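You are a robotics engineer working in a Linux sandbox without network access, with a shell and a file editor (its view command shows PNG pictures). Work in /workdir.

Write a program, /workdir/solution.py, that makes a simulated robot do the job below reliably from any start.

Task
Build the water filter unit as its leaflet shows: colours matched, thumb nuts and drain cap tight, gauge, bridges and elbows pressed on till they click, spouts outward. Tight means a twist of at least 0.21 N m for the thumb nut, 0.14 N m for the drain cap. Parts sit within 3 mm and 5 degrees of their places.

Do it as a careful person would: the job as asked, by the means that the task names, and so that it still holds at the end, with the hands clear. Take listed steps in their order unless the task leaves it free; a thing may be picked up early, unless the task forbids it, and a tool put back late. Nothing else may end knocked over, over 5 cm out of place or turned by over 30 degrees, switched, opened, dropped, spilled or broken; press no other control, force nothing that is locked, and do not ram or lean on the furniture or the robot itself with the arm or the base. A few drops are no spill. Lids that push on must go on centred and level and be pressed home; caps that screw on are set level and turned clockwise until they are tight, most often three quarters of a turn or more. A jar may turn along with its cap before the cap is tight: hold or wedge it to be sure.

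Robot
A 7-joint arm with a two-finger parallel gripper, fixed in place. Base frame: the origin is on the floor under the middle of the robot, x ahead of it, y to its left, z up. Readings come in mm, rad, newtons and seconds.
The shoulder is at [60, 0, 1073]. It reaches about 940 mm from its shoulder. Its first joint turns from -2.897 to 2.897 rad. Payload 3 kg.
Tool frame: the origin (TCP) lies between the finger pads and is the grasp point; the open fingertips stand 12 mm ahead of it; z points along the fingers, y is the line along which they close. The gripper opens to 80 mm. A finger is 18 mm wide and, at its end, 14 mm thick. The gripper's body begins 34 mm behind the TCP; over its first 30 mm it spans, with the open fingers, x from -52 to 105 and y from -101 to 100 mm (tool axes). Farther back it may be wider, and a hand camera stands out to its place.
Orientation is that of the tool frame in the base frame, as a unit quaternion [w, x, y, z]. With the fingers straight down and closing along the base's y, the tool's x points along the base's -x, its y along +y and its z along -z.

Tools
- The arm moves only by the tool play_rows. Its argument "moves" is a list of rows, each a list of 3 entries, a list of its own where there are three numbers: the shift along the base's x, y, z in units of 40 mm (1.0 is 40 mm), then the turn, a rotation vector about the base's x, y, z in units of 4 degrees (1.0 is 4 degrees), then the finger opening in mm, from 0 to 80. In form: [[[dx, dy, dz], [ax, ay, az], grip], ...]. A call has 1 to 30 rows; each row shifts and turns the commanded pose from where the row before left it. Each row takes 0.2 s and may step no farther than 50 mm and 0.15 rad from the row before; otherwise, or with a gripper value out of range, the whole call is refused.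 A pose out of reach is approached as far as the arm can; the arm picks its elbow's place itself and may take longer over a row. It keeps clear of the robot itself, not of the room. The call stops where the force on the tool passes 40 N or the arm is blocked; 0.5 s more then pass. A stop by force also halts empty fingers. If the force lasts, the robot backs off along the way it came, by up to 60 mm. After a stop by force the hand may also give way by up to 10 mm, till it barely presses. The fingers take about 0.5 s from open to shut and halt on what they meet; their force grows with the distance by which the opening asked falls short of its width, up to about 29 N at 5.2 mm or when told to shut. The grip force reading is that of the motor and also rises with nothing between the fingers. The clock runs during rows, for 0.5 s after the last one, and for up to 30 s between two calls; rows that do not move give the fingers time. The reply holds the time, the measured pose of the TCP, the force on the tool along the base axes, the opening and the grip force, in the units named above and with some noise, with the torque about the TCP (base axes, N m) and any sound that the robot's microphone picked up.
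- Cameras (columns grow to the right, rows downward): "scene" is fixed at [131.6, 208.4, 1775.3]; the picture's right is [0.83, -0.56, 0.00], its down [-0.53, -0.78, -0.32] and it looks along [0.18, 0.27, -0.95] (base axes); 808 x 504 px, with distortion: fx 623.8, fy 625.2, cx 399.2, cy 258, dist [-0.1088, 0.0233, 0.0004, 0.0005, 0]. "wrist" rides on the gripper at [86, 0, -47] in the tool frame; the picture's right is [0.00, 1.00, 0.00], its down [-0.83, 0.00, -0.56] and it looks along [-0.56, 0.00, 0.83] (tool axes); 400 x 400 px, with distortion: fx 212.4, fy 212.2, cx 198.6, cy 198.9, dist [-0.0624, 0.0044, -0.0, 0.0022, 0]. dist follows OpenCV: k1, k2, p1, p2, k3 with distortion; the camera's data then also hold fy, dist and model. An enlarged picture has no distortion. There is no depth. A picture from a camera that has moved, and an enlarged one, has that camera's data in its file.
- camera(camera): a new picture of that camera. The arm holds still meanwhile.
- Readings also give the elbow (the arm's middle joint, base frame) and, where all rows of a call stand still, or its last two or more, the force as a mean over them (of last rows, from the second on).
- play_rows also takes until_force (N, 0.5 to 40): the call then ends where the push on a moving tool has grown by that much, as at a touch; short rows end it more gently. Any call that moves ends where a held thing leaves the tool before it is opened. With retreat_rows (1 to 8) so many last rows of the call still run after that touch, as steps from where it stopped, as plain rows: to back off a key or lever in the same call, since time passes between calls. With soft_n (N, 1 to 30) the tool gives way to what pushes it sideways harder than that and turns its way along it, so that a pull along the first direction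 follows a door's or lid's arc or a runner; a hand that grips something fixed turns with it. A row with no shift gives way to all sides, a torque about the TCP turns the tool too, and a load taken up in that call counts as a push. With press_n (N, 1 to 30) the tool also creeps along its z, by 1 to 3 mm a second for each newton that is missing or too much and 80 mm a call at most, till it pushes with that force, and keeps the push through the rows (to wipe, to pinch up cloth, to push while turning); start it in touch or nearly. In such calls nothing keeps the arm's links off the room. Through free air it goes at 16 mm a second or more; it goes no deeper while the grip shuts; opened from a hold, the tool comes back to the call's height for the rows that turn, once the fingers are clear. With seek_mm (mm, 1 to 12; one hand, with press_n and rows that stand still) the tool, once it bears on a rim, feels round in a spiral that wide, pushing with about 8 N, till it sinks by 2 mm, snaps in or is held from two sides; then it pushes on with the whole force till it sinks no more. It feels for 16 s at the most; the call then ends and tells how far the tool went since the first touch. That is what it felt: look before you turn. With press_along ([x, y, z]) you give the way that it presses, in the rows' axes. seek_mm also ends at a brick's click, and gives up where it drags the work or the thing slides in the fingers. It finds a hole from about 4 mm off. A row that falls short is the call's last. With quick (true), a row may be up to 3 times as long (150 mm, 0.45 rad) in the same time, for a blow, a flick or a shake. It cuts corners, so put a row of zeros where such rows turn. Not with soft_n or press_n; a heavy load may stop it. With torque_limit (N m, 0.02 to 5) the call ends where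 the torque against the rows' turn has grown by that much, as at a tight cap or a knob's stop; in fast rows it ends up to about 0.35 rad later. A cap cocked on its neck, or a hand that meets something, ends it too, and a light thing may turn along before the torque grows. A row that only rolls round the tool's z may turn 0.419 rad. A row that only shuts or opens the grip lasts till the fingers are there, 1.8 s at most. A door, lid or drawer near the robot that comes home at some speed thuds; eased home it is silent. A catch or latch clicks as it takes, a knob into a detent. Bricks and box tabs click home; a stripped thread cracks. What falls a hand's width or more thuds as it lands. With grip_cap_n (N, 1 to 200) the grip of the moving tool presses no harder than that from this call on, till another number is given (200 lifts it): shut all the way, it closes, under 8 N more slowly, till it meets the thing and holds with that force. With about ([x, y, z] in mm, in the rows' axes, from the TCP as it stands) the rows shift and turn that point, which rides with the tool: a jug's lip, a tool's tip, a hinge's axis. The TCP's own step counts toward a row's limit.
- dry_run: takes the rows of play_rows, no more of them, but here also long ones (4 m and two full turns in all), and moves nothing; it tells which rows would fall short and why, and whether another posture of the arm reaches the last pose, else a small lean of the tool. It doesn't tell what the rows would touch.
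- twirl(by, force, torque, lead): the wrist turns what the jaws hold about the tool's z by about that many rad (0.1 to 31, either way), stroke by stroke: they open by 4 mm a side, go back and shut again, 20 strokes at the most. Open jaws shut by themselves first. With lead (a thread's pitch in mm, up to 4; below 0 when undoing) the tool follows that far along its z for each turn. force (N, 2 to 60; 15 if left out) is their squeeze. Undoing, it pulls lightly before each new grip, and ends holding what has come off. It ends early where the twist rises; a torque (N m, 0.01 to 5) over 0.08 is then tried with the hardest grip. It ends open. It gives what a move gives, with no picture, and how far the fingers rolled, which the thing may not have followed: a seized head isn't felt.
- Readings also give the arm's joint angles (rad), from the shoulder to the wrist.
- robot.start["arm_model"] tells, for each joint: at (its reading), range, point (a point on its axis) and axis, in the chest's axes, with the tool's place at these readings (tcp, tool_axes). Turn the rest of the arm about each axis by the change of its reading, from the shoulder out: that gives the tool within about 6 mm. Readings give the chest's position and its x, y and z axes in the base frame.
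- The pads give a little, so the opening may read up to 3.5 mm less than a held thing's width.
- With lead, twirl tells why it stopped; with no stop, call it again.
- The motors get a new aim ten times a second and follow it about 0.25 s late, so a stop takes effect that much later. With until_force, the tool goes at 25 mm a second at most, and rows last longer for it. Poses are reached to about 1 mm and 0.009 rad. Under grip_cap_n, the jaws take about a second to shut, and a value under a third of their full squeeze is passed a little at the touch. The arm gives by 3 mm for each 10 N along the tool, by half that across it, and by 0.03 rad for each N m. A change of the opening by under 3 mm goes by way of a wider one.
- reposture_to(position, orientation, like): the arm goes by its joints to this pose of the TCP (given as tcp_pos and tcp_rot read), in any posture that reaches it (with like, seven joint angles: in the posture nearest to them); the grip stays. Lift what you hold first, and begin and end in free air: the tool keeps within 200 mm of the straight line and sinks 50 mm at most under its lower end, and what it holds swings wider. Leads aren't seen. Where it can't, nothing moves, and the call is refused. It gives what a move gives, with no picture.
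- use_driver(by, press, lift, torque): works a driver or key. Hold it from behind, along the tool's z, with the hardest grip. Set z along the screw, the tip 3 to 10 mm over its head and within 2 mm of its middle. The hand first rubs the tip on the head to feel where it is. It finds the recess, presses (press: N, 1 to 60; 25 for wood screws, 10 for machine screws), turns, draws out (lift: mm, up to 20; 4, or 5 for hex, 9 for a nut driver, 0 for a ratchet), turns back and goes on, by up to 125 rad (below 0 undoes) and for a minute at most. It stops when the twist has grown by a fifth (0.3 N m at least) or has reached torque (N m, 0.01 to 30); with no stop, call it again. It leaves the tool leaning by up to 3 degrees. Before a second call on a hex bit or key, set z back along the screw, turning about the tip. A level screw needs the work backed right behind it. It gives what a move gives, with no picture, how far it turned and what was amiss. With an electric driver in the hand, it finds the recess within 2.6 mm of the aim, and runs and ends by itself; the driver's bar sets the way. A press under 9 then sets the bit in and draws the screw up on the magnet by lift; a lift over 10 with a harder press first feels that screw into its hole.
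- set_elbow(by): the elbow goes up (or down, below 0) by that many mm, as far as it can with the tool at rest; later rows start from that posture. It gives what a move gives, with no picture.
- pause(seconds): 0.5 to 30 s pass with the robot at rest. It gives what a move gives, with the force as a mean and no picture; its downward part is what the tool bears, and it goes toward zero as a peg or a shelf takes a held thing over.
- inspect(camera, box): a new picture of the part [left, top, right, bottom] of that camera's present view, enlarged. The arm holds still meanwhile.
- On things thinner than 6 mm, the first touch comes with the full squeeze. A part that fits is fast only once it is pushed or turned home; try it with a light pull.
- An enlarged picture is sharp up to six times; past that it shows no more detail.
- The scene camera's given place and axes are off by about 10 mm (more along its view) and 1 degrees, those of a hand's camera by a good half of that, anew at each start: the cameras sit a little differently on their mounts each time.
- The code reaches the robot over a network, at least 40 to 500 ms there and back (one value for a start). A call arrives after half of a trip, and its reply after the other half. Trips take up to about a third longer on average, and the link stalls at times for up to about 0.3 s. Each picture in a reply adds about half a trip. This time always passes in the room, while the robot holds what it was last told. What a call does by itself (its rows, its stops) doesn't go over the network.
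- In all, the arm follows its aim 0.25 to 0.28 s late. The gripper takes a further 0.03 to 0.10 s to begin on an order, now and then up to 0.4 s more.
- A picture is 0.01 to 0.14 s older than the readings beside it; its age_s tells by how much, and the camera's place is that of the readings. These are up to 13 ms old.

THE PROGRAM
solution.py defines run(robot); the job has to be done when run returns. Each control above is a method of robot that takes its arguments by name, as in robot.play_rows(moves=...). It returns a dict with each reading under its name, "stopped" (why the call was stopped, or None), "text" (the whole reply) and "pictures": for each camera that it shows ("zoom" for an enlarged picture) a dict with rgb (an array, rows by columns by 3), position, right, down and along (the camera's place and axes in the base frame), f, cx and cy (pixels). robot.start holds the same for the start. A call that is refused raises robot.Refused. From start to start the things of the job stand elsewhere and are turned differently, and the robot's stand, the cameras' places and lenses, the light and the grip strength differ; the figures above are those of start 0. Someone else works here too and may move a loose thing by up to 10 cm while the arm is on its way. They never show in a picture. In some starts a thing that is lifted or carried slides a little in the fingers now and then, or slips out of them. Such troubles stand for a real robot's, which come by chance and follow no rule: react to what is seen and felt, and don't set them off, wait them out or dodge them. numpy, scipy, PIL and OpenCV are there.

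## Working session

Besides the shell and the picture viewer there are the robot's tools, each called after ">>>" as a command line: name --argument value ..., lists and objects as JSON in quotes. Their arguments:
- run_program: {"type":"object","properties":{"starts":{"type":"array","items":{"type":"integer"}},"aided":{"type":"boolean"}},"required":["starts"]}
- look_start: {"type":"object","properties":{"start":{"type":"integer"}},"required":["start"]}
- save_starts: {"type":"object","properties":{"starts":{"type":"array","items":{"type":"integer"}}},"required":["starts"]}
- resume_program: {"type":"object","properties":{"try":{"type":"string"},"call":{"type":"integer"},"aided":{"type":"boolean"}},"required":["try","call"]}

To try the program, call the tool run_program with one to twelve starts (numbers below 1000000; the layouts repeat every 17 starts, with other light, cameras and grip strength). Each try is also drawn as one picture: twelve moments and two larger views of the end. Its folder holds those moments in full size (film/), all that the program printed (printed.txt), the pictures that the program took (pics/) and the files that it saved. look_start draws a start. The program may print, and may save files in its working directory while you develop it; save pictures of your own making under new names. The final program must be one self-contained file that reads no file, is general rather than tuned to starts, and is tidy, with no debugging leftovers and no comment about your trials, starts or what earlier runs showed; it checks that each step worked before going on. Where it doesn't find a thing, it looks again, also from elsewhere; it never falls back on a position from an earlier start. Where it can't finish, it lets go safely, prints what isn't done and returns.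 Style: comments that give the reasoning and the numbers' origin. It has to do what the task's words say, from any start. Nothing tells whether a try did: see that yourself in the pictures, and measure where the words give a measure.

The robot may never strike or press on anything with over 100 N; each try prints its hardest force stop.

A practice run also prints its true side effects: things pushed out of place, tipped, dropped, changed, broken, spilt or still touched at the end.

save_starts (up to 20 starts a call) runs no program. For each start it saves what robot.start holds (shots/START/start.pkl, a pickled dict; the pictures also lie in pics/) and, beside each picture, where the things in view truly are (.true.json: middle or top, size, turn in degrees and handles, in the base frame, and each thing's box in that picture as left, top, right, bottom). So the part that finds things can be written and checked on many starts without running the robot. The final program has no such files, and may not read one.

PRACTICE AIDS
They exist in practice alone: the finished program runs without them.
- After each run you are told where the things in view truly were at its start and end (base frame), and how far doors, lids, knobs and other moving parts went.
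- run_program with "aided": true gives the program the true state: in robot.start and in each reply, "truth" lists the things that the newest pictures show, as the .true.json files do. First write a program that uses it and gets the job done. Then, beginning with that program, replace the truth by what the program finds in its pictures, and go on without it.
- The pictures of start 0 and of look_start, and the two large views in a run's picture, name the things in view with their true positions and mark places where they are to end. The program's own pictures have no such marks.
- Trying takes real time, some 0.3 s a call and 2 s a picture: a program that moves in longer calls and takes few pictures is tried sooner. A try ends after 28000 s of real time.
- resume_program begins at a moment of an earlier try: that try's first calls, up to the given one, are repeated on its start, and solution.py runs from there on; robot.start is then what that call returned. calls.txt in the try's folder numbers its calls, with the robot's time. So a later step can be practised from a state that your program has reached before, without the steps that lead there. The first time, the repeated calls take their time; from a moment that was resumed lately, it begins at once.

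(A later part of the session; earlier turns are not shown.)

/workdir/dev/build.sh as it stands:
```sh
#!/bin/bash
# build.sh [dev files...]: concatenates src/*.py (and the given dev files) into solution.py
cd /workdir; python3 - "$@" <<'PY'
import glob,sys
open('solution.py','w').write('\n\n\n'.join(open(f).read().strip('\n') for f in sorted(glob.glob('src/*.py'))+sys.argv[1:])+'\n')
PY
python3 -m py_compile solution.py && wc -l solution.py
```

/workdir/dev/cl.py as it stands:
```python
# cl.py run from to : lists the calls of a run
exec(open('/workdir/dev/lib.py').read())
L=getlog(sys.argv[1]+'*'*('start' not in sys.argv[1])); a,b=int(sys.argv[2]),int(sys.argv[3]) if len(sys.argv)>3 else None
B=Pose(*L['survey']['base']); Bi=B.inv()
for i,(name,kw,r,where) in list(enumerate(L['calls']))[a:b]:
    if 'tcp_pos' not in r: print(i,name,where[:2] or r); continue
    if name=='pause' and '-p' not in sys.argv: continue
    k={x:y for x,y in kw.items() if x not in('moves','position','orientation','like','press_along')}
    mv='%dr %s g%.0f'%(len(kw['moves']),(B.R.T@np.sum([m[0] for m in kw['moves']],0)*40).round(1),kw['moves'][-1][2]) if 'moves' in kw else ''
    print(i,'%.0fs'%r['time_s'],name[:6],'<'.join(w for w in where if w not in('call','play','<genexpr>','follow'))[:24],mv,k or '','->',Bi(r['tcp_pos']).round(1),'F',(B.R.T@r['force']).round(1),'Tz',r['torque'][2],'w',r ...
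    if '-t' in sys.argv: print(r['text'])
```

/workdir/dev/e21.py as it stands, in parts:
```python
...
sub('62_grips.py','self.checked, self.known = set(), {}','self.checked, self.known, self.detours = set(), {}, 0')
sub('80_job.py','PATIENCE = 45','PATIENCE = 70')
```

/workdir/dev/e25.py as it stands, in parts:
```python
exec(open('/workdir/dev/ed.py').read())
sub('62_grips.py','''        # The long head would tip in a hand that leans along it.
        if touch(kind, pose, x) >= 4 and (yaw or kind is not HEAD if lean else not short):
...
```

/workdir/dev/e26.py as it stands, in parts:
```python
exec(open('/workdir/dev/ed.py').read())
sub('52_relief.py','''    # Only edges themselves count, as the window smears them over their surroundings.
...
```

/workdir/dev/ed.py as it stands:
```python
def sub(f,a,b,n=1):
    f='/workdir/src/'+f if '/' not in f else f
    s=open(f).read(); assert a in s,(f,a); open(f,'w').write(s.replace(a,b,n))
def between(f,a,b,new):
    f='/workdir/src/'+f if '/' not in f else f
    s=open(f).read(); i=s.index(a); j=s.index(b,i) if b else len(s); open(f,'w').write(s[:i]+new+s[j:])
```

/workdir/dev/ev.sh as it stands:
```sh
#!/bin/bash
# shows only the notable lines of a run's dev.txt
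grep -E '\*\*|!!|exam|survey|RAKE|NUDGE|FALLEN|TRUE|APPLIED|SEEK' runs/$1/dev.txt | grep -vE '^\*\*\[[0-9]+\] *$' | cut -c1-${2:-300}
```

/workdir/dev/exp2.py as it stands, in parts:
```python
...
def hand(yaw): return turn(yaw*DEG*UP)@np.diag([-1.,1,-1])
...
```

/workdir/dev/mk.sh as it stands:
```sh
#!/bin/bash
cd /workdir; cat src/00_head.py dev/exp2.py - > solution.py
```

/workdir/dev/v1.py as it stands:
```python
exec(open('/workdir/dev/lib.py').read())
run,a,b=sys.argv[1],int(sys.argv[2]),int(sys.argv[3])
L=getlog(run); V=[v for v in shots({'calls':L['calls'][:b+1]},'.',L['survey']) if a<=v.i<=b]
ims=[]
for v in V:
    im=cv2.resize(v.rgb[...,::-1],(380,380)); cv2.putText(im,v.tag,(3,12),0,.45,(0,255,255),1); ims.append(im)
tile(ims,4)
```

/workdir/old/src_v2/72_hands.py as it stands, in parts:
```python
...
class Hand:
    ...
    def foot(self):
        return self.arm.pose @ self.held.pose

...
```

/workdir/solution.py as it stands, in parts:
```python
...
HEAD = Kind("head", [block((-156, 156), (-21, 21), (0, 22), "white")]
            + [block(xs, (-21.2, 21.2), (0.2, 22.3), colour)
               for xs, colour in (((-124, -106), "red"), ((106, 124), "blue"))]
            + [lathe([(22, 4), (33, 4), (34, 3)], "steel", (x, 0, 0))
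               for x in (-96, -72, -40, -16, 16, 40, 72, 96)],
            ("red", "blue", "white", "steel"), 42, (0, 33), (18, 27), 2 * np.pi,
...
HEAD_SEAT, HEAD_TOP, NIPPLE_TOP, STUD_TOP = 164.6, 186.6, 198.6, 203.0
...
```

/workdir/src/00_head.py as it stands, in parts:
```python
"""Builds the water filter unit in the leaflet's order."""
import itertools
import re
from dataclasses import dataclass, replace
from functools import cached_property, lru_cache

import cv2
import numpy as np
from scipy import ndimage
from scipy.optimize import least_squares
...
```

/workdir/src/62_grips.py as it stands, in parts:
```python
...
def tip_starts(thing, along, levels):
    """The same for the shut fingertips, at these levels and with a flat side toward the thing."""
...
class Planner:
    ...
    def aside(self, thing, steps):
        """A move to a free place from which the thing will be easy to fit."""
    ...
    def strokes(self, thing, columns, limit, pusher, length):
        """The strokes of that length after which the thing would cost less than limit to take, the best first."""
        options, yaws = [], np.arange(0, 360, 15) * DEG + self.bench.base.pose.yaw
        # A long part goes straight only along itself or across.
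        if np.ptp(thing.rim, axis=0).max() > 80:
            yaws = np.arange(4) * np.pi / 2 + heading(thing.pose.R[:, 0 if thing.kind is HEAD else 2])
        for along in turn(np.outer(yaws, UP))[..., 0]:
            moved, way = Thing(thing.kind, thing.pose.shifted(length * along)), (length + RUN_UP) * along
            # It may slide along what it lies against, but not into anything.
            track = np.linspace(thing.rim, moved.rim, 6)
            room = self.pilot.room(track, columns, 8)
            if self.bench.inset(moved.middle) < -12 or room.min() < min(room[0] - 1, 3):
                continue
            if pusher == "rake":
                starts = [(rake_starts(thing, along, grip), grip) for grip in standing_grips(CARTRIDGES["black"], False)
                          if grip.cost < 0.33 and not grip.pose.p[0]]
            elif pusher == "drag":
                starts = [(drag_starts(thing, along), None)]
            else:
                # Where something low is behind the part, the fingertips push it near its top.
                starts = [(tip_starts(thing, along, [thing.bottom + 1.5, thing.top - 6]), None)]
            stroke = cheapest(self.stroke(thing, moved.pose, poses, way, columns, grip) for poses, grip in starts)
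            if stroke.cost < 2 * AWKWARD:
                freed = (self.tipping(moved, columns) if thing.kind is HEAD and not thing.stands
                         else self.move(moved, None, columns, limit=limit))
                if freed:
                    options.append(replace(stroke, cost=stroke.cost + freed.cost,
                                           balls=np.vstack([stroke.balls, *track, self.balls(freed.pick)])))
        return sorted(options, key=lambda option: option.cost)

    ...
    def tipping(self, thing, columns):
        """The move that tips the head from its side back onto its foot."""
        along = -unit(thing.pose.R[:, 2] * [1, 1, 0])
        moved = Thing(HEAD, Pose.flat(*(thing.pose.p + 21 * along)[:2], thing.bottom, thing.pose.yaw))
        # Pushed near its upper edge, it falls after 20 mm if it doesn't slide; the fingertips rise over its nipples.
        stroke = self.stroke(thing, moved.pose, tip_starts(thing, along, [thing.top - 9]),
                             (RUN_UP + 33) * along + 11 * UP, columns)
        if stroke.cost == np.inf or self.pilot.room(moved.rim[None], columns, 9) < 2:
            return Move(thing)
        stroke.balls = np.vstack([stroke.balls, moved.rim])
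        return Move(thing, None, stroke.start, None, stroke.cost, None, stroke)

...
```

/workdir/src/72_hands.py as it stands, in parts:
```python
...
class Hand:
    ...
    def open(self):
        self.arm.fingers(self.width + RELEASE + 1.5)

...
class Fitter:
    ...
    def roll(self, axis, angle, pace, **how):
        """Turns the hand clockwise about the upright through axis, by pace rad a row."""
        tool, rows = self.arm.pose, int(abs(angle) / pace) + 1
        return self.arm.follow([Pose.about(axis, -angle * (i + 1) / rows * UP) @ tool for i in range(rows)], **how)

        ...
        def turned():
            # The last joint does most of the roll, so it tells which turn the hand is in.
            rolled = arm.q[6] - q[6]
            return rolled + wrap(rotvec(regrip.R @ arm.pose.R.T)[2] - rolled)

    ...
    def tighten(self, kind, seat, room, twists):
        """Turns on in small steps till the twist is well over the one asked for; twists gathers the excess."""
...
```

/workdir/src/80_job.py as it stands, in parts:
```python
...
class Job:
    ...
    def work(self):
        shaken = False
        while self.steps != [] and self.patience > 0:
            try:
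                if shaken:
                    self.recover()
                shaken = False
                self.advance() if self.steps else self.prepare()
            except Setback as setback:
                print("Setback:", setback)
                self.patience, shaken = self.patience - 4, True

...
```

```bash
cd /workdir; for s in 51 52 53 55 56 58 59; do echo "== $s"; dev/ev.sh 036_start$s 250 | grep -v '^cpu' | head -30; done; for d in runs/036_*; do echo $d $(grep -oE 'T\([^)]*\)(True|False)' $d/dev.txt | sed -E 's/T\(.*,([-0-9]+,[-0-9]+,[-0-9]+,[-0-9]+)\)/\1/') ; done
```

```text
== 51
#219 gauge(221,-161) c0.1 L10 s0.0 pin(-0.0,0.8)0.76 hold(-0.0,-0.4,-0.8)0.64 aim(-0.1,0.2)0.83 SEEK end(0.7,-0.3,0.2)
#890 bridge(-166,-193) c0.0 L10 s0.0 pin(0.8,-0.8,0.3)0.87 hold(-0.1,-0.2,0.4)0.36 aim(0.2,0.7)0.66 SEEK end(-0.1,-1.0,-0.3)
#920 bridge(-228,-226) c0.0 L10 s0.0 pin(0.6,1.7)0.83 hold(-0.2,0.1,-0.0)0.31 aim(0.2,0.6)0.72 SEEK end(-0.6,-0.8,-0.2)
#992 blue elbow(171,-212) c0.2 L10 s0.0 pin(0.1,-1.1,-1.8)0.88 hold(-0.0,-0.7,-0.6,1.8)0.82 aim(0.9,-0.2)0.80 SEEK end(-1.1,-0.5,-0.5) align(-1.1,0.0)0.77
**[1035] Setback: the red elbow isn't where it was base(-0.1,-0.0)0.93
  #1064 exam red elbow(49,-179,15) t180 s0.90 -> (48,-180,15) t0 m1.33 sc0.95 new0.95 YES
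#1064 survey 3 ['red elbow'] -> []
#1064 red elbow(56,-181) c0.3 L10 s0.0 pin(-0.4,-0.8,-0.4)0.90 hold(-0.3,-0.0,-0.1,2.4)0.68 aim(-1.2,-0.3)0.81 SEEK end(1.4,0.6,-0.4) align(-1.6,-0.1)0.89 base(0.3,0.0)0.93
**[1106] Done: the filter unit is built.
== 52
#133 thumb nut(229,234)>(-270,-75) c0.4 L20 s0.0 pin(0.7,-0.0)0.93 !![150 play_r] stopped in row 6: the held thing left the tool; the commanded pose is now the measured one
**[150] Setback: stopped on the way up base(-0.1,0.3)0.92
  #177 exam thumb nut(230,178,8) t180 s0.88 -> (229,178,8) t180 m1.22 sc0.95 new0.95 YES
#177 survey 3 ['thumb nut'] -> []
#177 thumb nut FALLEN(229,178)>(-277,-91) c4.4 L20 s0.0 pin(-0.4,1.9)0.82 hold-skip
  #227 exam thumb nut(-290,-93,8) t0 s0.86 -> (-289,-93,8) t0 m1.25 sc0.95 new0.95 YES
#227 survey 3 ['thumb nut'] -> []
**[267] Setback: the drain cap isn't where it was base(-0.1,-0.2)0.91
  #296 exam drain cap(242,-137,9) t0 s0.98 -> (242,-137,9) t0 m1.12 sc0.90 new0.90 YES
#296 survey 3 ['drain cap'] -> []
#349 NUDGE head(-73,-111,17)>(-148,-114) c0.7 L20 pin(-2.6,2.1)0.66
**[362] Setback: the head wouldn't move base(0.3,0.1)0.93
  #391 exam head(-84,-111,17) t0 s0.76 -> (-84,-111,17) t0 m1.25 sc0.69 new0.69 YES
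#391 survey 3 ['head'] -> []
#938 thumb nut(152,-176) c0.2 L0 s0.0 pin(-0.2,-0.5)0.91 hold(-0.0,0.1,-0.1)0.90 aim(0.1,-0.9)0.66 SEEK T(-1,7,10,9,23,19,18,32,22,21,9,9,20,42)True end(-0.8,0.1,0.3) base(0.7,0.6)0.92
#1039 bridge(-269,-172) c0.0 L10 s0.0 pin(-1.0,1.2)0.85 hold(-0.0,-0.7,0.2)0.38 aim(0.5,1.0)0.64 SEEK end(-0.1,-0.7,-0.3)
#1069 bridge(-1,-162) c0.1 L10 s0.0 pin(-1.0,0.2,-0.8)0.80 hold(0.4,0.2,0.4)0.45 aim(0.4,0.6)0.69 SEEK end(-1.3,-0.7,0.1)
#1101 bridge(-87,-196) c0.2 L10 s0.0 pin(0.9,0.3)0.77 hold(0.2,-0.6,0.2)0.39 aim(0.2,0.5)0.72 SEEK end(-0.7,-0.3,-0.5) base(0.1,-0.2)0.92
#1141 blue elbow(199,-101) c0.0 L0 s0.0 pin(-1.7,-0.4,1.6)0.90 hold(0.1,-0.1,-0.4,1.7)0.78 aim(1.0,-0.2)0.67 SEEK end(-2.1,-0.4,-0.3) align(-1.2,0.1)0.81
**[1217] Done: the filter unit is built.
== 53
#220 orange cartridge(-75,-196)>(-75,-196) c0.0 L20 s0.0 RAKE gauge(229,237)>(229,162) c1.6 L35 slant15 pin(-0.1,0.2)0.89 hold(-0.1,0.0,-0.3)0.94 hold(0.1,0.4,-0.4)0.89
  #281 exam gauge(229,162,14) t0 s0.85 -> (231,159,14) t0 m1.06 sc0.64 new0.64 YES
#281 survey 3 ['gauge'] -> []
**[597] Setback: the seal ring isn't where it was base(0.0,0.3)0.93
  #626 exam seal ring(-232,-43,4) t0 s0.96 -> (-233,-43,4) t0 m1.42 sc0.98 new0.98 YES
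#626 survey 3 ['seal ring'] -> []
**[1167] Done: the filter unit is built.
== 55
#253 gauge(271,25) c0.2 L20 s0.0 pin(-0.7,0.6)0.70 hold(0.5,3.5,0.0)0.89*APPLIED aim(0.0,0.5)0.83 end(-0.2,-0.1,-0.2)
#495 green cartridge(-330,-75) c0.3 L0 s0.0 pin(-0.8,-1.4)0.71 hold(-0.2,6.4,-0.4)0.83*APPLIED aim(-0.3,0.2)0.80 end(-0.5,0.2,-0.1) ver(-0.4,-0.6,-0.2)0.66
#528 orange cartridge(-255,-120) c0.3 L0 s0.0 pin(0.2,-0.3)0.84 !![545 play_r] stopped in row 7: the held thing left the tool; the commanded pose is now the measured one
**[545] Setback: stopped on the way up base(-0.4,-0.2)0.93
  #572 exam orange cartridge(-255,-120,74) t0 s0.89 -> (-255,-119,74) t0 m1.30 sc0.90 new0.90 YES
#572 survey 3 ['orange cartridge'] -> []
#787 thumb nut(-286,45) c0.0 L0 s0.0 pin(1.5,-1.6)0.82 hold(-0.2,0.3,1.0)0.75 aim(0.3,-0.1)0.59 SEEK T(0,9,9,9,19,21,32,36)True end(-1.4,0.5,0.5) base(0.1,0.2)0.93
#881 thumb nut(157,-221) c0.2 L0 s0.0 pin(0.0,-0.9)0.83 hold(-0.3,0.0,0.9)0.78 aim(1.7,-0.5)0.63 SEEK T(-1,18,16,17,26,33,33)True end(-0.8,0.4,0.4) base(0.5,1.3,-0.3)0.93
**[1084] Setback: the blue elbow stands otherwise than it seemed base(0.0,0.1)0.93
#1102 red elbow(221,-127) c0.1 L0 s0.0 pin(-0.4,1.0,-1.5)0.89 hold(-0.4,0.1,-0.5,-0.2)0.91 aim(0.5,1.9)0.76 SEEK end(1.1,-0.0,-0.3) align(-1.4,0.0,0.3)0.91
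**[1181] Done: the filter unit is built.
== 56
#217 green cartridge(-245,188)>(-245,188) c0.0 L10 s0.0 RAKE thumb nut(161,101)>(89,120) c1.5 L10 slant0 pin(1.0,0.4)0.76 hold(-0.1,-0.3,-0.5)0.72 hold(0.2,-0.5,-0.4)0.71
  #275 exam thumb nut(87,123,15) t90 s0.89 -> (92,126,8) t0 m1.29 sc0.96 new0.96 YES
#275 survey 3 ['thumb nut'] -> []
#794 thumb nut(121,-179) c0.0 L0 s0.0 pin(-0.4,-0.9)0.91 hold(-0.3,-0.4,-0.1)0.86 aim(-0.4,0.5)0.54 SEEK T(10,9,11,18,28,22,43)True end(-0.5,0.9,1.3) base(-0.9,0.3,0.3)0.93
#887 thumb nut(196,-195) c0.0 L0 s0.0 pin(-0.6,0.2)0.90 !![903 play_r] stopped in row 6: the held thing left the tool; the commanded pose is now the measured one
**[903] Setback: stopped on the way up base(0.3,-0.3)0.93
  #931 exam thumb nut(193,-193,7) t0 s0.90 -> (193,-194,8) t0 m1.26 sc0.96 new0.96 YES
#931 survey 3 ['thumb nut'] -> []
**[1040] Setback: the bridge isn't where it was base(-0.2,-0.1)0.93
  #1071 exam bridge(-274,-185,15) t0 s0.89 -> (-274,-184,15) t0 m1.39 sc0.95 new0.95 YES
#1071 survey 3 ['bridge'] -> []
#1172 blue elbow(151,-224) c0.0 L0 s0.0 pin(-1.2,0.5,-1.0)0.80 hold(-0.2,-1.0,-0.8,-1.5)0.61 aim(1.6,1.0)0.49 SEEK end(1.1,0.9,-0.2) align(0.1,0.8,-0.4)0.65
**[1252] Done: the filter unit is built.
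== 58
#331 black cartridge(270,120)>(270,120) c0.0 L0 s0.0 RAKE seal ring(-138,123)>(-211,143) c0.3 L0 slant0 pin(-0.1,0.5)0.89 hold(0.2,-1.0,-0.2)0.78 hold(0.3,-0.8,-0.2)0.82
  #390 exam seal ring(-207,152,4) t0 s0.93 -> (-208,152,4) t0 m1.30 sc0.98 new0.98 YES
#390 survey 3 ['seal ring'] -> []
#883 thumb nut(-284,-16) c0.0 L0 s0.0 pin(0.2,0.4)0.92 hold(0.1,-0.4,-0.0)0.90 aim(0.2,-1.8)0.70 SEEK T(4,18,10,20,21,29,31,38)True end(-1.7,0.9,1.1) base(0.1,0.7)0.92
#978 thumb nut(255,47) c0.5 L0 s0.4 pin(-0.4,-0.4)0.91 hold(0.0,0.1,-0.0)0.90 aim(1.5,-0.5)0.58 SEEK T(-5,9,12,23,22,28,31,25,33)True end(-0.9,0.5,1.2) base(0.9,-0.6)0.92
#1180 blue elbow(-315,-105) c0.5 L0 s0.0 pin(0.0,-0.3,0.5)0.87 hold(-0.1,-0.2,0.2)0.76 aim(2.3,0.5)0.90 SEEK end(0.9,-0.3,-0.3) align(0.4,0.0,0.8)0.83
**[1223] Setback: the red elbow isn't where it was base(0.1,0.3)0.92
  #1251 exam red elbow(-120,-96,15) t0 s0.94 -> (-120,-95,15) t0 m1.32 sc0.91 new0.91 YES
#1251 survey 3 ['red elbow'] -> []
#1276 red elbow(-330,-165) c0.1 L10 s0.0 pin(-1.0,2.2)0.90 hold(-0.1,-0.0,-0.4,-0.3)0.91 aim(0.3,0.2)0.77 SEEK end(1.6,-0.0,-0.1) align(-1.4,-0.2,0.3)0.87 base(-0.1,-0.0)0.92
**[1319] Done: the filter unit is built.
== 59
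**[250] Setback: the head has been moved
  #290 exam head(52,-116,17) t0 s0.73 -> (52,-116,17) t0 m1.19 sc0.69 new0.69 YES
  #299 exam red elbow(206,-10,15) t0 s0.96 -> (204,-10,15) t0 m1.36 sc0.95 new0.95 YES
#299 survey 3 ['head', 'red elbow'] -> []
#335 black cartridge(-238,-139)>(-238,-139) c0.0 L20 s0.0 RAKE drain cap(257,163)>(152,163) c1.3 L35 slant15 pin(0.3,0.1)0.85 hold(0.2,-0.5,0.1)0.89 hold(0.0,-0.3,0.1)0.89
  #399 exam drain cap(153,172,9) t0 s0.99 -> (153,172,9) t0 m1.14 sc0.93 new0.93 YES
#399 survey 3 ['drain cap'] -> []
#1165 bridge(278,-173) c0.5 L20 s0.0 pin(0.3,1.7)0.93 hold(0.0,-0.1,-0.6)0.40 aim(-0.7,-0.3)0.79 SEEK end(-0.8,0.4,-0.4)
#1272 blue elbow(119,-196) c0.0 L0 s0.0 pin(0.0,0.3)0.89 hold(-0.4,-0.3,-0.7,-0.3)0.83 aim(0.7,-0.4)0.73 SEEK end(-1.5,0.3,-0.3) align(-1.2,0.3)0.67 base(0.3,0.2)0.92
**[1316] Done: the filter unit is built.
runs/036_start51 17,22,24,25True 16,24,33,39True 17,27,31,38True
runs/036_start52 18,20,23,24True 22,24,31,34True 9,9,20,42True
runs/036_start53 22,21,27,25True 28,33,27,46True 16,26,34,37True
runs/036_start54 22,26,22,42True -1,19,25,42True 14,27,33,34True
runs/036_start55 16,18,26,22False T(-15,21,33)True 19,21,32,36True 17,26,33,33True
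runs/036_start56 16,25,12,31True 18,28,22,43True 26,26,27,39True
runs/036_start57 10,18,12,20False 21,24,18,49True 16,26,35,31True 28,24,31,45True
runs/036_start58 20,20,14,22False T(-16,22,28)True 21,29,31,38True 28,31,25,33True
runs/036_start59 26,19,21,35True 20,29,34,37True -3,13,27,34True
```

View /workdir/runs/036_start52/film.png

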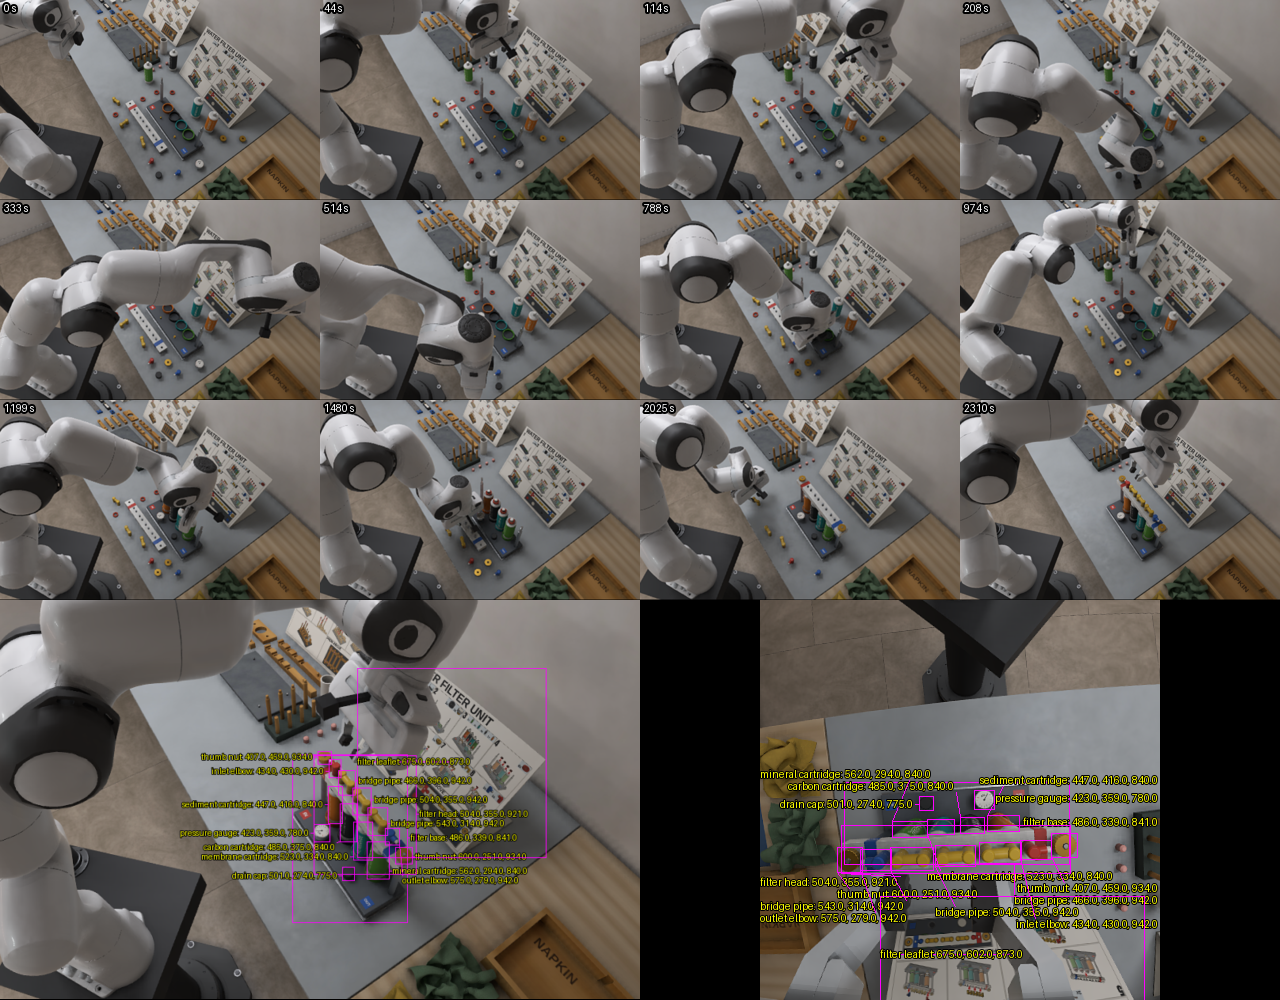

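```bash
cd /workdir && export OMP_NUM_THREADS=1; python3 dev/cl.py 036_start52 349 366 | cut -c1-220; grep -E '^#(3|4|5|6|7|8)[0-9][0-9] ' runs/036_start52/dev.txt | cut -c1-170; python3 dev/v1.py 036_start52 349 372; grep -h 'head(' runs/036*/dev.txt | cut -c1-150
```

```text
349 637s play_r rise<let_go<_let_go2<tou 3r [ 0.   0.  22.9] g39  -> [ 151.1 -176.    36.8] F [-0.5 -0.4 -0.6] Tz 0.0 w 39.4 
350 639s play_r stand<fingers<approach<n 1r [0. 0. 0.] g0  -> [ 151.3 -176.    36.8] F [ 0.4 -0.2 -0.8] Tz -0.04 w 0.0 
351 641s play_r rise<travel<come_over<ap 5r [  0.   0. 140.] g0  -> [ 150.4 -176.9  178.2] F [-0.9  0.7  0.3] Tz -0.01 w 0.0 
352 646s repost go<travel<come_over<appr   -> [  45.5 -104.8  187.3] F [ 0.1 -0.1 -0.5] Tz 0.03 w 0.0 
354 camera ['wide', 'review']
355 656s play_r lower<approach<nudge<car 10r [   0.5   -0.1 -131.3] g0 {'until_force': 3.5} -> [  46.8 -105.5   55.9] F [-0.1 -0.9 -1.2] Tz -0.02 w 0.0 
356 657s repost go<settle<lower<approach   -> [  46.3 -105.1   54.3] F [ 0.6  0.  -0.3] Tz -0.01 w 0.0 
358 inspect ['zoom', 'close_look']
359 660s play_r lower<approach<nudge<car 2r [-3.5 -0.9 -8.4] g0 {'until_force': 3.5} -> [  43.  -106.    45.8] F [0.6 0.4 0.1] Tz -0.02 w 0.0 
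360 662s repost go<settle<lower<approach   -> [  42.9 -106.1   43.8] F [-0.2  0.1 -0.2] Tz -0.02 w 0.0 
362 666s play_r shove<nudge<carry_out<_c 28r [-81.9  -4.3   0. ] g0 {'until_force': 8} -> [  18.7 -107.6   45.7] F [ 0.3 -1.4  1.6] Tz 0.04 w 0.0 stopped in row 10: the force on the tool
363 668s play_r rise<back_off<recover<wo 9r [ 0.  0. 35.] g0 {'until_force': 9} -> [  18.9 -107.2   78.5] F [-0.   0.6 -0.5] Tz 0.01 w 0.0 
364 670s play_r rise<travel<visit<look_d 4r [  0.   0. 100.] g0  -> [  19.  -107.6  178.8] F [ 0.7 -0.7 -0.7] Tz -0.01 w 0.0 
365 673s repost go<travel<visit<look_dow   -> [ -4.1 -40.6 257.4] F [-0.1 -1.1 -0.3] Tz 0.02 w 0.0 
#322 thumb nut(-289,-93)>(150,-180) c0.3 L10 s0.0 pin(0.1,0.1)0.87 hold(0.1,-0.3,-0.1)0.50
#349 NUDGE head(-73,-111,17)>(-148,-114) c0.7 L20 pin(-2.6,2.1)0.66
#391 survey 3 ['head'] -> []
#391 drain cap(242,-137) c0.6 L0 s0.0 pin(0.7,-0.6)0.89 hold(-0.5,0.1,0.3)0.78 aim(0.2,0.0)0.91 T(-7,13,20,18,20,23,24)True end(1.4,-2.4,-3.2) base(-0.6,-1.7,-0.7)0.93
#518 black cartridge(-318,209) c0.0 L10 s0.0 pin(0.3,0.2)0.89 hold(-0.2,-0.3,-0.2)0.81 aim(0.3,-0.3)0.89 end(0.1,0.4,-0.1) ver(0.3,-0.1,0.7)0.84
#549 teal cartridge(5,132) c0.0 L10 s0.0 pin(-1.4,-1.1)0.85 hold(0.5,-1.0,-0.2)0.86 aim(0.3,-1.0)0.85 end(0.2,0.5,0.0) ver(-0.1,0.3,0.6)0.86
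#581 orange cartridge(99,139) c0.3 L0 s0.0 pin(-0.1,-1.6)0.87 hold(0.5,-0.5,-0.2)0.88 aim(0.5,-0.5)0.88 end(0.0,-0.1,0.2) ver(-0.4,-0.2,0.9)0.87
#614 green cartridge(-308,44) c0.3 L0 s0.0 pin(1.3,0.4)0.80 hold(0.4,-0.5,0.1)0.88 aim(-0.6,0.3)0.85 end(-0.4,0.4,-0.3) ver(0.6,-0.3,0.6)0.86 base(0.3,-0.0)0.92
#659 seal ring(-215,-43) c0.1 L0 s0.0 pin(-2.5,1.9)0.93 hold(0.4,-1.2,-0.1)0.90 aim(-0.1,-0.2)0.87 end(-0.4,0.8,0.1) ver(0.0,-0.3,0.9)0.90
#696 seal ring(-216,41) c0.2 L10 s0.0 pin(-2.0,1.3)0.92 hold(0.3,-1.6,0.5)0.89 aim(0.4,-0.0)0.89 end(-0.2,0.3,-0.5) ver(0.3,0.1,0.8)0.91
#729 seal ring(-170,111) c0.3 L20 s0.0 pin(-0.7,2.9)0.93 hold(0.4,-0.1,-0.1)0.91 aim(0.1,0.9)0.81 end(0.6,0.6,1.0) ver(0.1,-0.6,0.3)0.86
#763 seal ring(-203,-205) c0.2 L10 s0.0 pin(-1.2,1.1)0.93 hold(0.5,-1.2,0.2)0.85 aim(0.8,0.1)0.79 end(-0.4,0.3,-0.2) ver(-0.6,-0.1,0.6)0.90 base(-0.2,0.0)0.92
#804 head(-82,-110) c1.3 L0 s0.0 pin(-0.6,0.9)0.86 hold(-0.1,-0.0,0.2)0.64 end(-0.0,0.6,-0.2) ver(0.4,0.5,-0.9)0.74 base(-0.1,-0.2)0.92
#841 thumb nut(137,-116) c0.2 L0 s0.0 pin(1.3,-0.4)0.92 hold(-0.1,-0.2,0.4)0.82 aim(0.5,-0.3)0.69 T(-7,8,7,21,12,12,5,22,24,31,34)True end(-1.7,0.7,0.3) base(0.4,0.4)0.92
#666 head(-34,-116) c1.2 L0 s0.0 pin(0.2,0.6)0.84 hold(0.3,-0.3,0.1)0.59 end(-0.3,0.2,-0.1) ver(0.6,0.6,-0.1)0.77 base(0.1,0.1)0.93
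#349 NUDGE head(-73,-111,17)>(-148,-114) c0.7 L20 pin(-2.6,2.1)0.66
  #391 exam head(-84,-111,17) t0 s0.76 -> (-84,-111,17) t0 m1.25 sc0.69 new0.69 YES
#804 head(-82,-110) c1.3 L0 s0.0 pin(-0.6,0.9)0.86 hold(-0.1,-0.0,0.2)0.64 end(-0.0,0.6,-0.2) ver(0.4,0.5,-0.9)0.74 base(-0.1,-0.2)0.92
#763 head(48,-112) c0.7 L0 s0.0 pin(-0.6,0.1)0.94 hold(0.2,0.1,-0.1)0.56 end(0.3,-0.1,-0.1) ver(0.2,-0.5,-0.1)0.90 base(0.2,-0.0)0.93
#599 head(77,-112) c0.7 L0 s0.0 pin(-1.8,0.2)0.93 hold(-0.7,0.4,-0.5)0.80 end(-0.1,0.3,0.0) ver(-0.4,-0.8,-0.4)0.87 base(0.2,0.0)0.92
#750 head(7,-136) c0.3 L0 s0.0 pin(-0.6,1.1)0.92 hold(-0.2,1.1,-0.3)0.67 end(0.1,0.2,-0.2) ver(0.2,0.0,-0.9)0.89 base(0.0,-0.2)0.93
#753 head(-28,-106) c1.3 L0 s0.0 SW(-8,0) pin(-0.5,0.9)0.90 hold(-0.2,1.5,-2.9)0.56 end(0.7,0.1,1.3) ver(0.6,0.6,-0.6)0.87 base(-0.1,-0.0)0.93
#614 head(1,-115) c0.6 L0 s0.0 pin(0.2,1.8)0.87 hold(-0.5,0.0,-0.1)0.64 end(0.3,0.1,-0.2) ver(0.3,0.2,-0.1)0.77 base(0.0,0.1)0.93
#846 head(80,-137) c0.5 L0 s0.0 pin(-1.0,1.0)0.86 hold(0.1,-0.6,0.2)0.67 end(-0.3,0.4,-0.0) ver(0.1,-0.0,0.5)0.76 base(0.0,0.0)0.92
  #290 exam head(52,-116,17) t0 s0.73 -> (52,-116,17) t0 m1.19 sc0.69 new0.69 YES
#887 head(53,-115) c0.3 L0 s0.0 pin(0.4,-0.3)0.94 hold(-0.1,0.2,-0.3)0.80 end(0.4,-0.1,-0.3) ver(0.2,-0.1,-0.3)0.91 base(0.1,0.2)0.92
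```

View /workdir/dev/t.png

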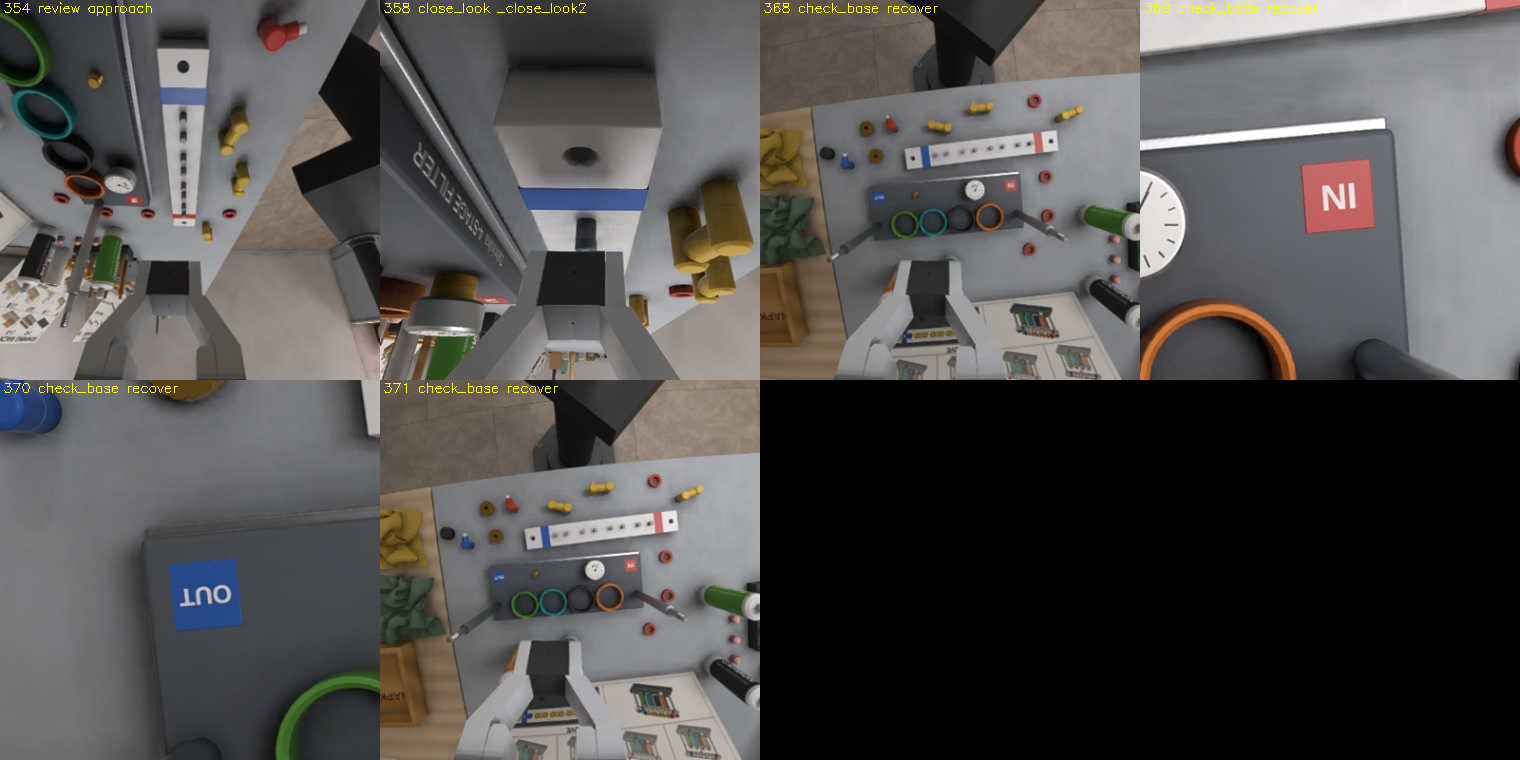

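```bash
cd /workdir && cat > dev/e27.py <<'EOF'
exec(open('/workdir/dev/ed.py').read())
sub('62_grips.py','''                # Where something low is behind the part, the fingertips push it near its top.
                starts = [(tip_starts(thing, along, [thing.bottom + 1.5, thing.top - 6]), None)]
''','''                # Where something low is behind the part, the fingertips push it near its top, nipples aside.
                top = thing.top - (NIPPLE_TOP - HEAD_TOP) * (thing.kind is HEAD and thing.stands)
                starts = [(tip_starts(thing, along, [thing.bottom + 1.5, top - 6]), None)]
''')
sub('62_grips.py','"""The move that tips the head from its side back onto its foot."""','"""The move that tips the head from its back onto its side, or from there onto its foot."""')
sub('00_head.py','"""Builds the water filter unit in the leaflet\'s order."""\n','''"""Builds the water filter unit in the leaflet's order.

The hand camera is calibrated on the base's labels, and a tour of the bench finds the parts and the
furniture. Parts that the growing unit would shut in are first brought into the open. Each part is
then measured from close by, taken, felt onto its seat and checked: by its twist, its click or a
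picture. After a setback, such as a part that has slipped or been moved, the hand is emptied, the
bench is looked at again, and the plan is made anew.
"""
''')
sub('80_job.py','''            except Setback as setback:
''','''            # A fit to a picture that shows too little may have no solution; that calls for another look too.
            except (Setback, ValueError) as setback:
''')
EOF
python3 dev/e27.py; awk 'length>120' src/*.py; dev/build.sh; grep -nE '#|"""' solution.py | grep -iE 'start [0-9]|trial|\brun\b|runs|earlier|debug|test|dev|tried|seen in' | cut -c1-160; grep -nE 'print\(|open\(|pickle|imwrite|truth' solution.py; export OMP_NUM_THREADS=1; time python3 dev/pl.py 1 2 5 7 8 2>&1 | cut -c1-400; sed -n '/    def screw/,$p' src/72_hands.py
```

```text
2748 solution.py
242:        """How far each ray runs till it enters this solid; inf where it misses."""
479:        # The wrist's housing runs on from its centre to the tool's axis.
564:        """Runs a control; tells whether it ran to its end."""
727:# The base's frame: x runs from IN to OUT, z is the height over the bench.
1188:            # Its bands, 230 mm apart, run over its top and its sides; the highest of these faces shows best.
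2172:    def in_open(self, middle):
2394:    def open(self):
2400:        self.open()
2627:            hand.open()
2731:                print("Setback:", setback)
2742:        print("Not done: " + ", ".join(left) if left else "Done: the filter unit is built.")
1; 7s; nut(178,158)>(135,-120) 0.1+0.1 L20; nut(228,234)>(-285,-90) 0.2+0.1 L20; head(-73,-112) 1.4+0.0
2; 28s; nut(197,-2)>(-150,-105) 1.1+0.3 SW; cart(66,121)>(-74,-195) 0.0+0.0; nut(214,144)>(-255,-165) 0.9+0.0 L20 s-1.2; cart(252,82)>(-270,-89) 0.0+0.0; cart(-74,-195)>(-74,-195) 0.0+0.0 L20; RAKE gauge(227,234)>(227,159) c1.6 L35 slant15; cap(5,101) 0.5+0.5 s0.4
5; 20s; brid(-16,140)>(-105,-179) 0.9+0.0 L10; nut(61,131)>(194,-194) 0.3+0.0 L10; cart(266,41)>(-285,90) 0.0+0.1 L20; cart(261,103)>(254,-75) 0.2+0.0 L30; cart(-245,188)>(-245,188) 0.0+0.0 L10; RAKE thumb nut(159,100)>(87,120) c1.4 L10 slant0; nut(87,120)>(119,-179) 0.4+0.0 L10; head(-29,-106) 0.8+0.0 SW
7; 38s; nut(99,113)>(-285,-15) 0.7+0.0 s-0.8; elbo(202,12)>(-195,-90) 0.6+0.0 L10 s0.4; cart(278,117)>(-270,45) 0.0+0.0; nut(178,126)>(255,30) 0.8+0.0 L10; elbo(201,76)>(270,90) 0.2+0.2 L20; cart(-29,119)>(225,120) 0.0+0.0; cart(-242,152)>(-315,-105) 0.0+0.0; cart(-270,45)>(90,135) 0.0+0.0; cart(225,120)>(225,120) 0.0+0.0; RAKE seal ring(-136,125)>(-209,144) c0.3 L0 slant0
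8; 40s; cart(186,165)>(269,-90) 0.1+0.0 L20; cart(240,59)>(45,-194) 0.0+0.0; nut(148,96)>(-89,-194) 1.1+0.0 L10 s-1.2; cart(269,-90)>(-284,-14) 0.0+0.0; elbo(212,-8)>(269,-90) 0.3+0.0; cart(-237,-139)>(-237,-139) 0.0+0.0 L20; RAKE drain cap(255,162)>(150,162) c1.4 L35 slant15; cap(150,162)>(225,-45) 0.7+0.2 L20 s-0.8
    def screw(self, kind, seat, q, stroke):
        arm, hand, twists = self.arm, self.hand, []
        regrip = Pose(seat.p + (kind.grips[0] + 1) * UP, (seat @ hand.held.pose.inv()).R)

        def turned():
            # The last joint does most of the roll, so it tells which turn the hand is in.
            rolled = arm.q[6] - q[6]
            return rolled + wrap(rotvec(regrip.R @ arm.pose.R.T)[2] - rolled)

        # A nut takes six turns, the cap three.
        for _ in range(int(20 * np.pi / stroke) + 3):
            # A weak grip skips over the flutes, and creeps at rest. After 24 steps of that, 60 degrees, it
            # is given a running stroke, in which it bites best.
            weak = len(twists) >= 24
            limit = kind.twist + 0.05 if weak else 0.1
            free = self.roll(seat.p, stroke - turned(), 0.13, press_n=2, torque_limit=limit)
            if not free and (weak or self.tighten(kind, seat, stroke - turned(), twists)):
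                return
            hand.open()
            self.roll(seat.p, -turned(), 0.13)
            arm.settle(regrip, 1)
            arm.fingers(0)
            hand.check_holds()
        if not self.resists():
            raise Setback(f"the {kind.name} didn't take its thread")
        self.flaws.append(f"a {kind.name} didn't get tight")

    def tighten(self, kind, seat, room, twists):
        """Turns on in small steps till the twist is well over the one asked for; twists gathers the excess."""
        for _ in range(int(min(room, 60 * DEG) / (2.5 * DEG))):
            self.roll(seat.p, 2.5 * DEG, 1.3 * DEG)
            twists.append(self.arm.state["torque"][2] - kind.twist)
            # Readings scatter by 0.03 N m; from about 0.4 N m on, the base turns along.
            if twists[-1] > 0.16 or np.sum(np.greater(twists, 0.08)) > 1:
                return True
        return False
real	2m15.113s
user	2m13.577s
sys	0m0.303s
```

```bash
cd /workdir && cat > dev/e28.py <<'EOF'
exec(open('/workdir/dev/ed.py').read())
between('72_hands.py','            # A weak grip skips over the flutes, and','            hand.open()','''            if len(twists) < 24:
                free = self.roll(seat.p, stroke - turned(), 0.13, press_n=2, torque_limit=0.1)
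                if not free and self.tighten(kind, seat, stroke - turned(), twists):
                    return
            # So many steps mean a weak grip, which creeps whenever it rests; its twist is felt on the move instead.
            elif not self.roll(seat.p, stroke - turned(), 0.05, press_n=2,
                               torque_limit=kind.twist + 0.04 - min(arm.state["torque"][2], 0)):
                return
''')
EOF
python3 dev/e28.py; awk 'length>120' src/*.py; dev/build.sh; rm -rf old/src_v11; cp -r src old/src_v11; grep -m3 torque_limit runs/036_start51/calls.txt | cut -c1-250; sed -n 300,303p runs/036_start51/calls.txt | cut -c1-200
```

```text
2749 solution.py
300 439.1 s play_rows
301 441.3 s play_rows
302 442.7 s play_rows
303 444.9 s play_rows
```

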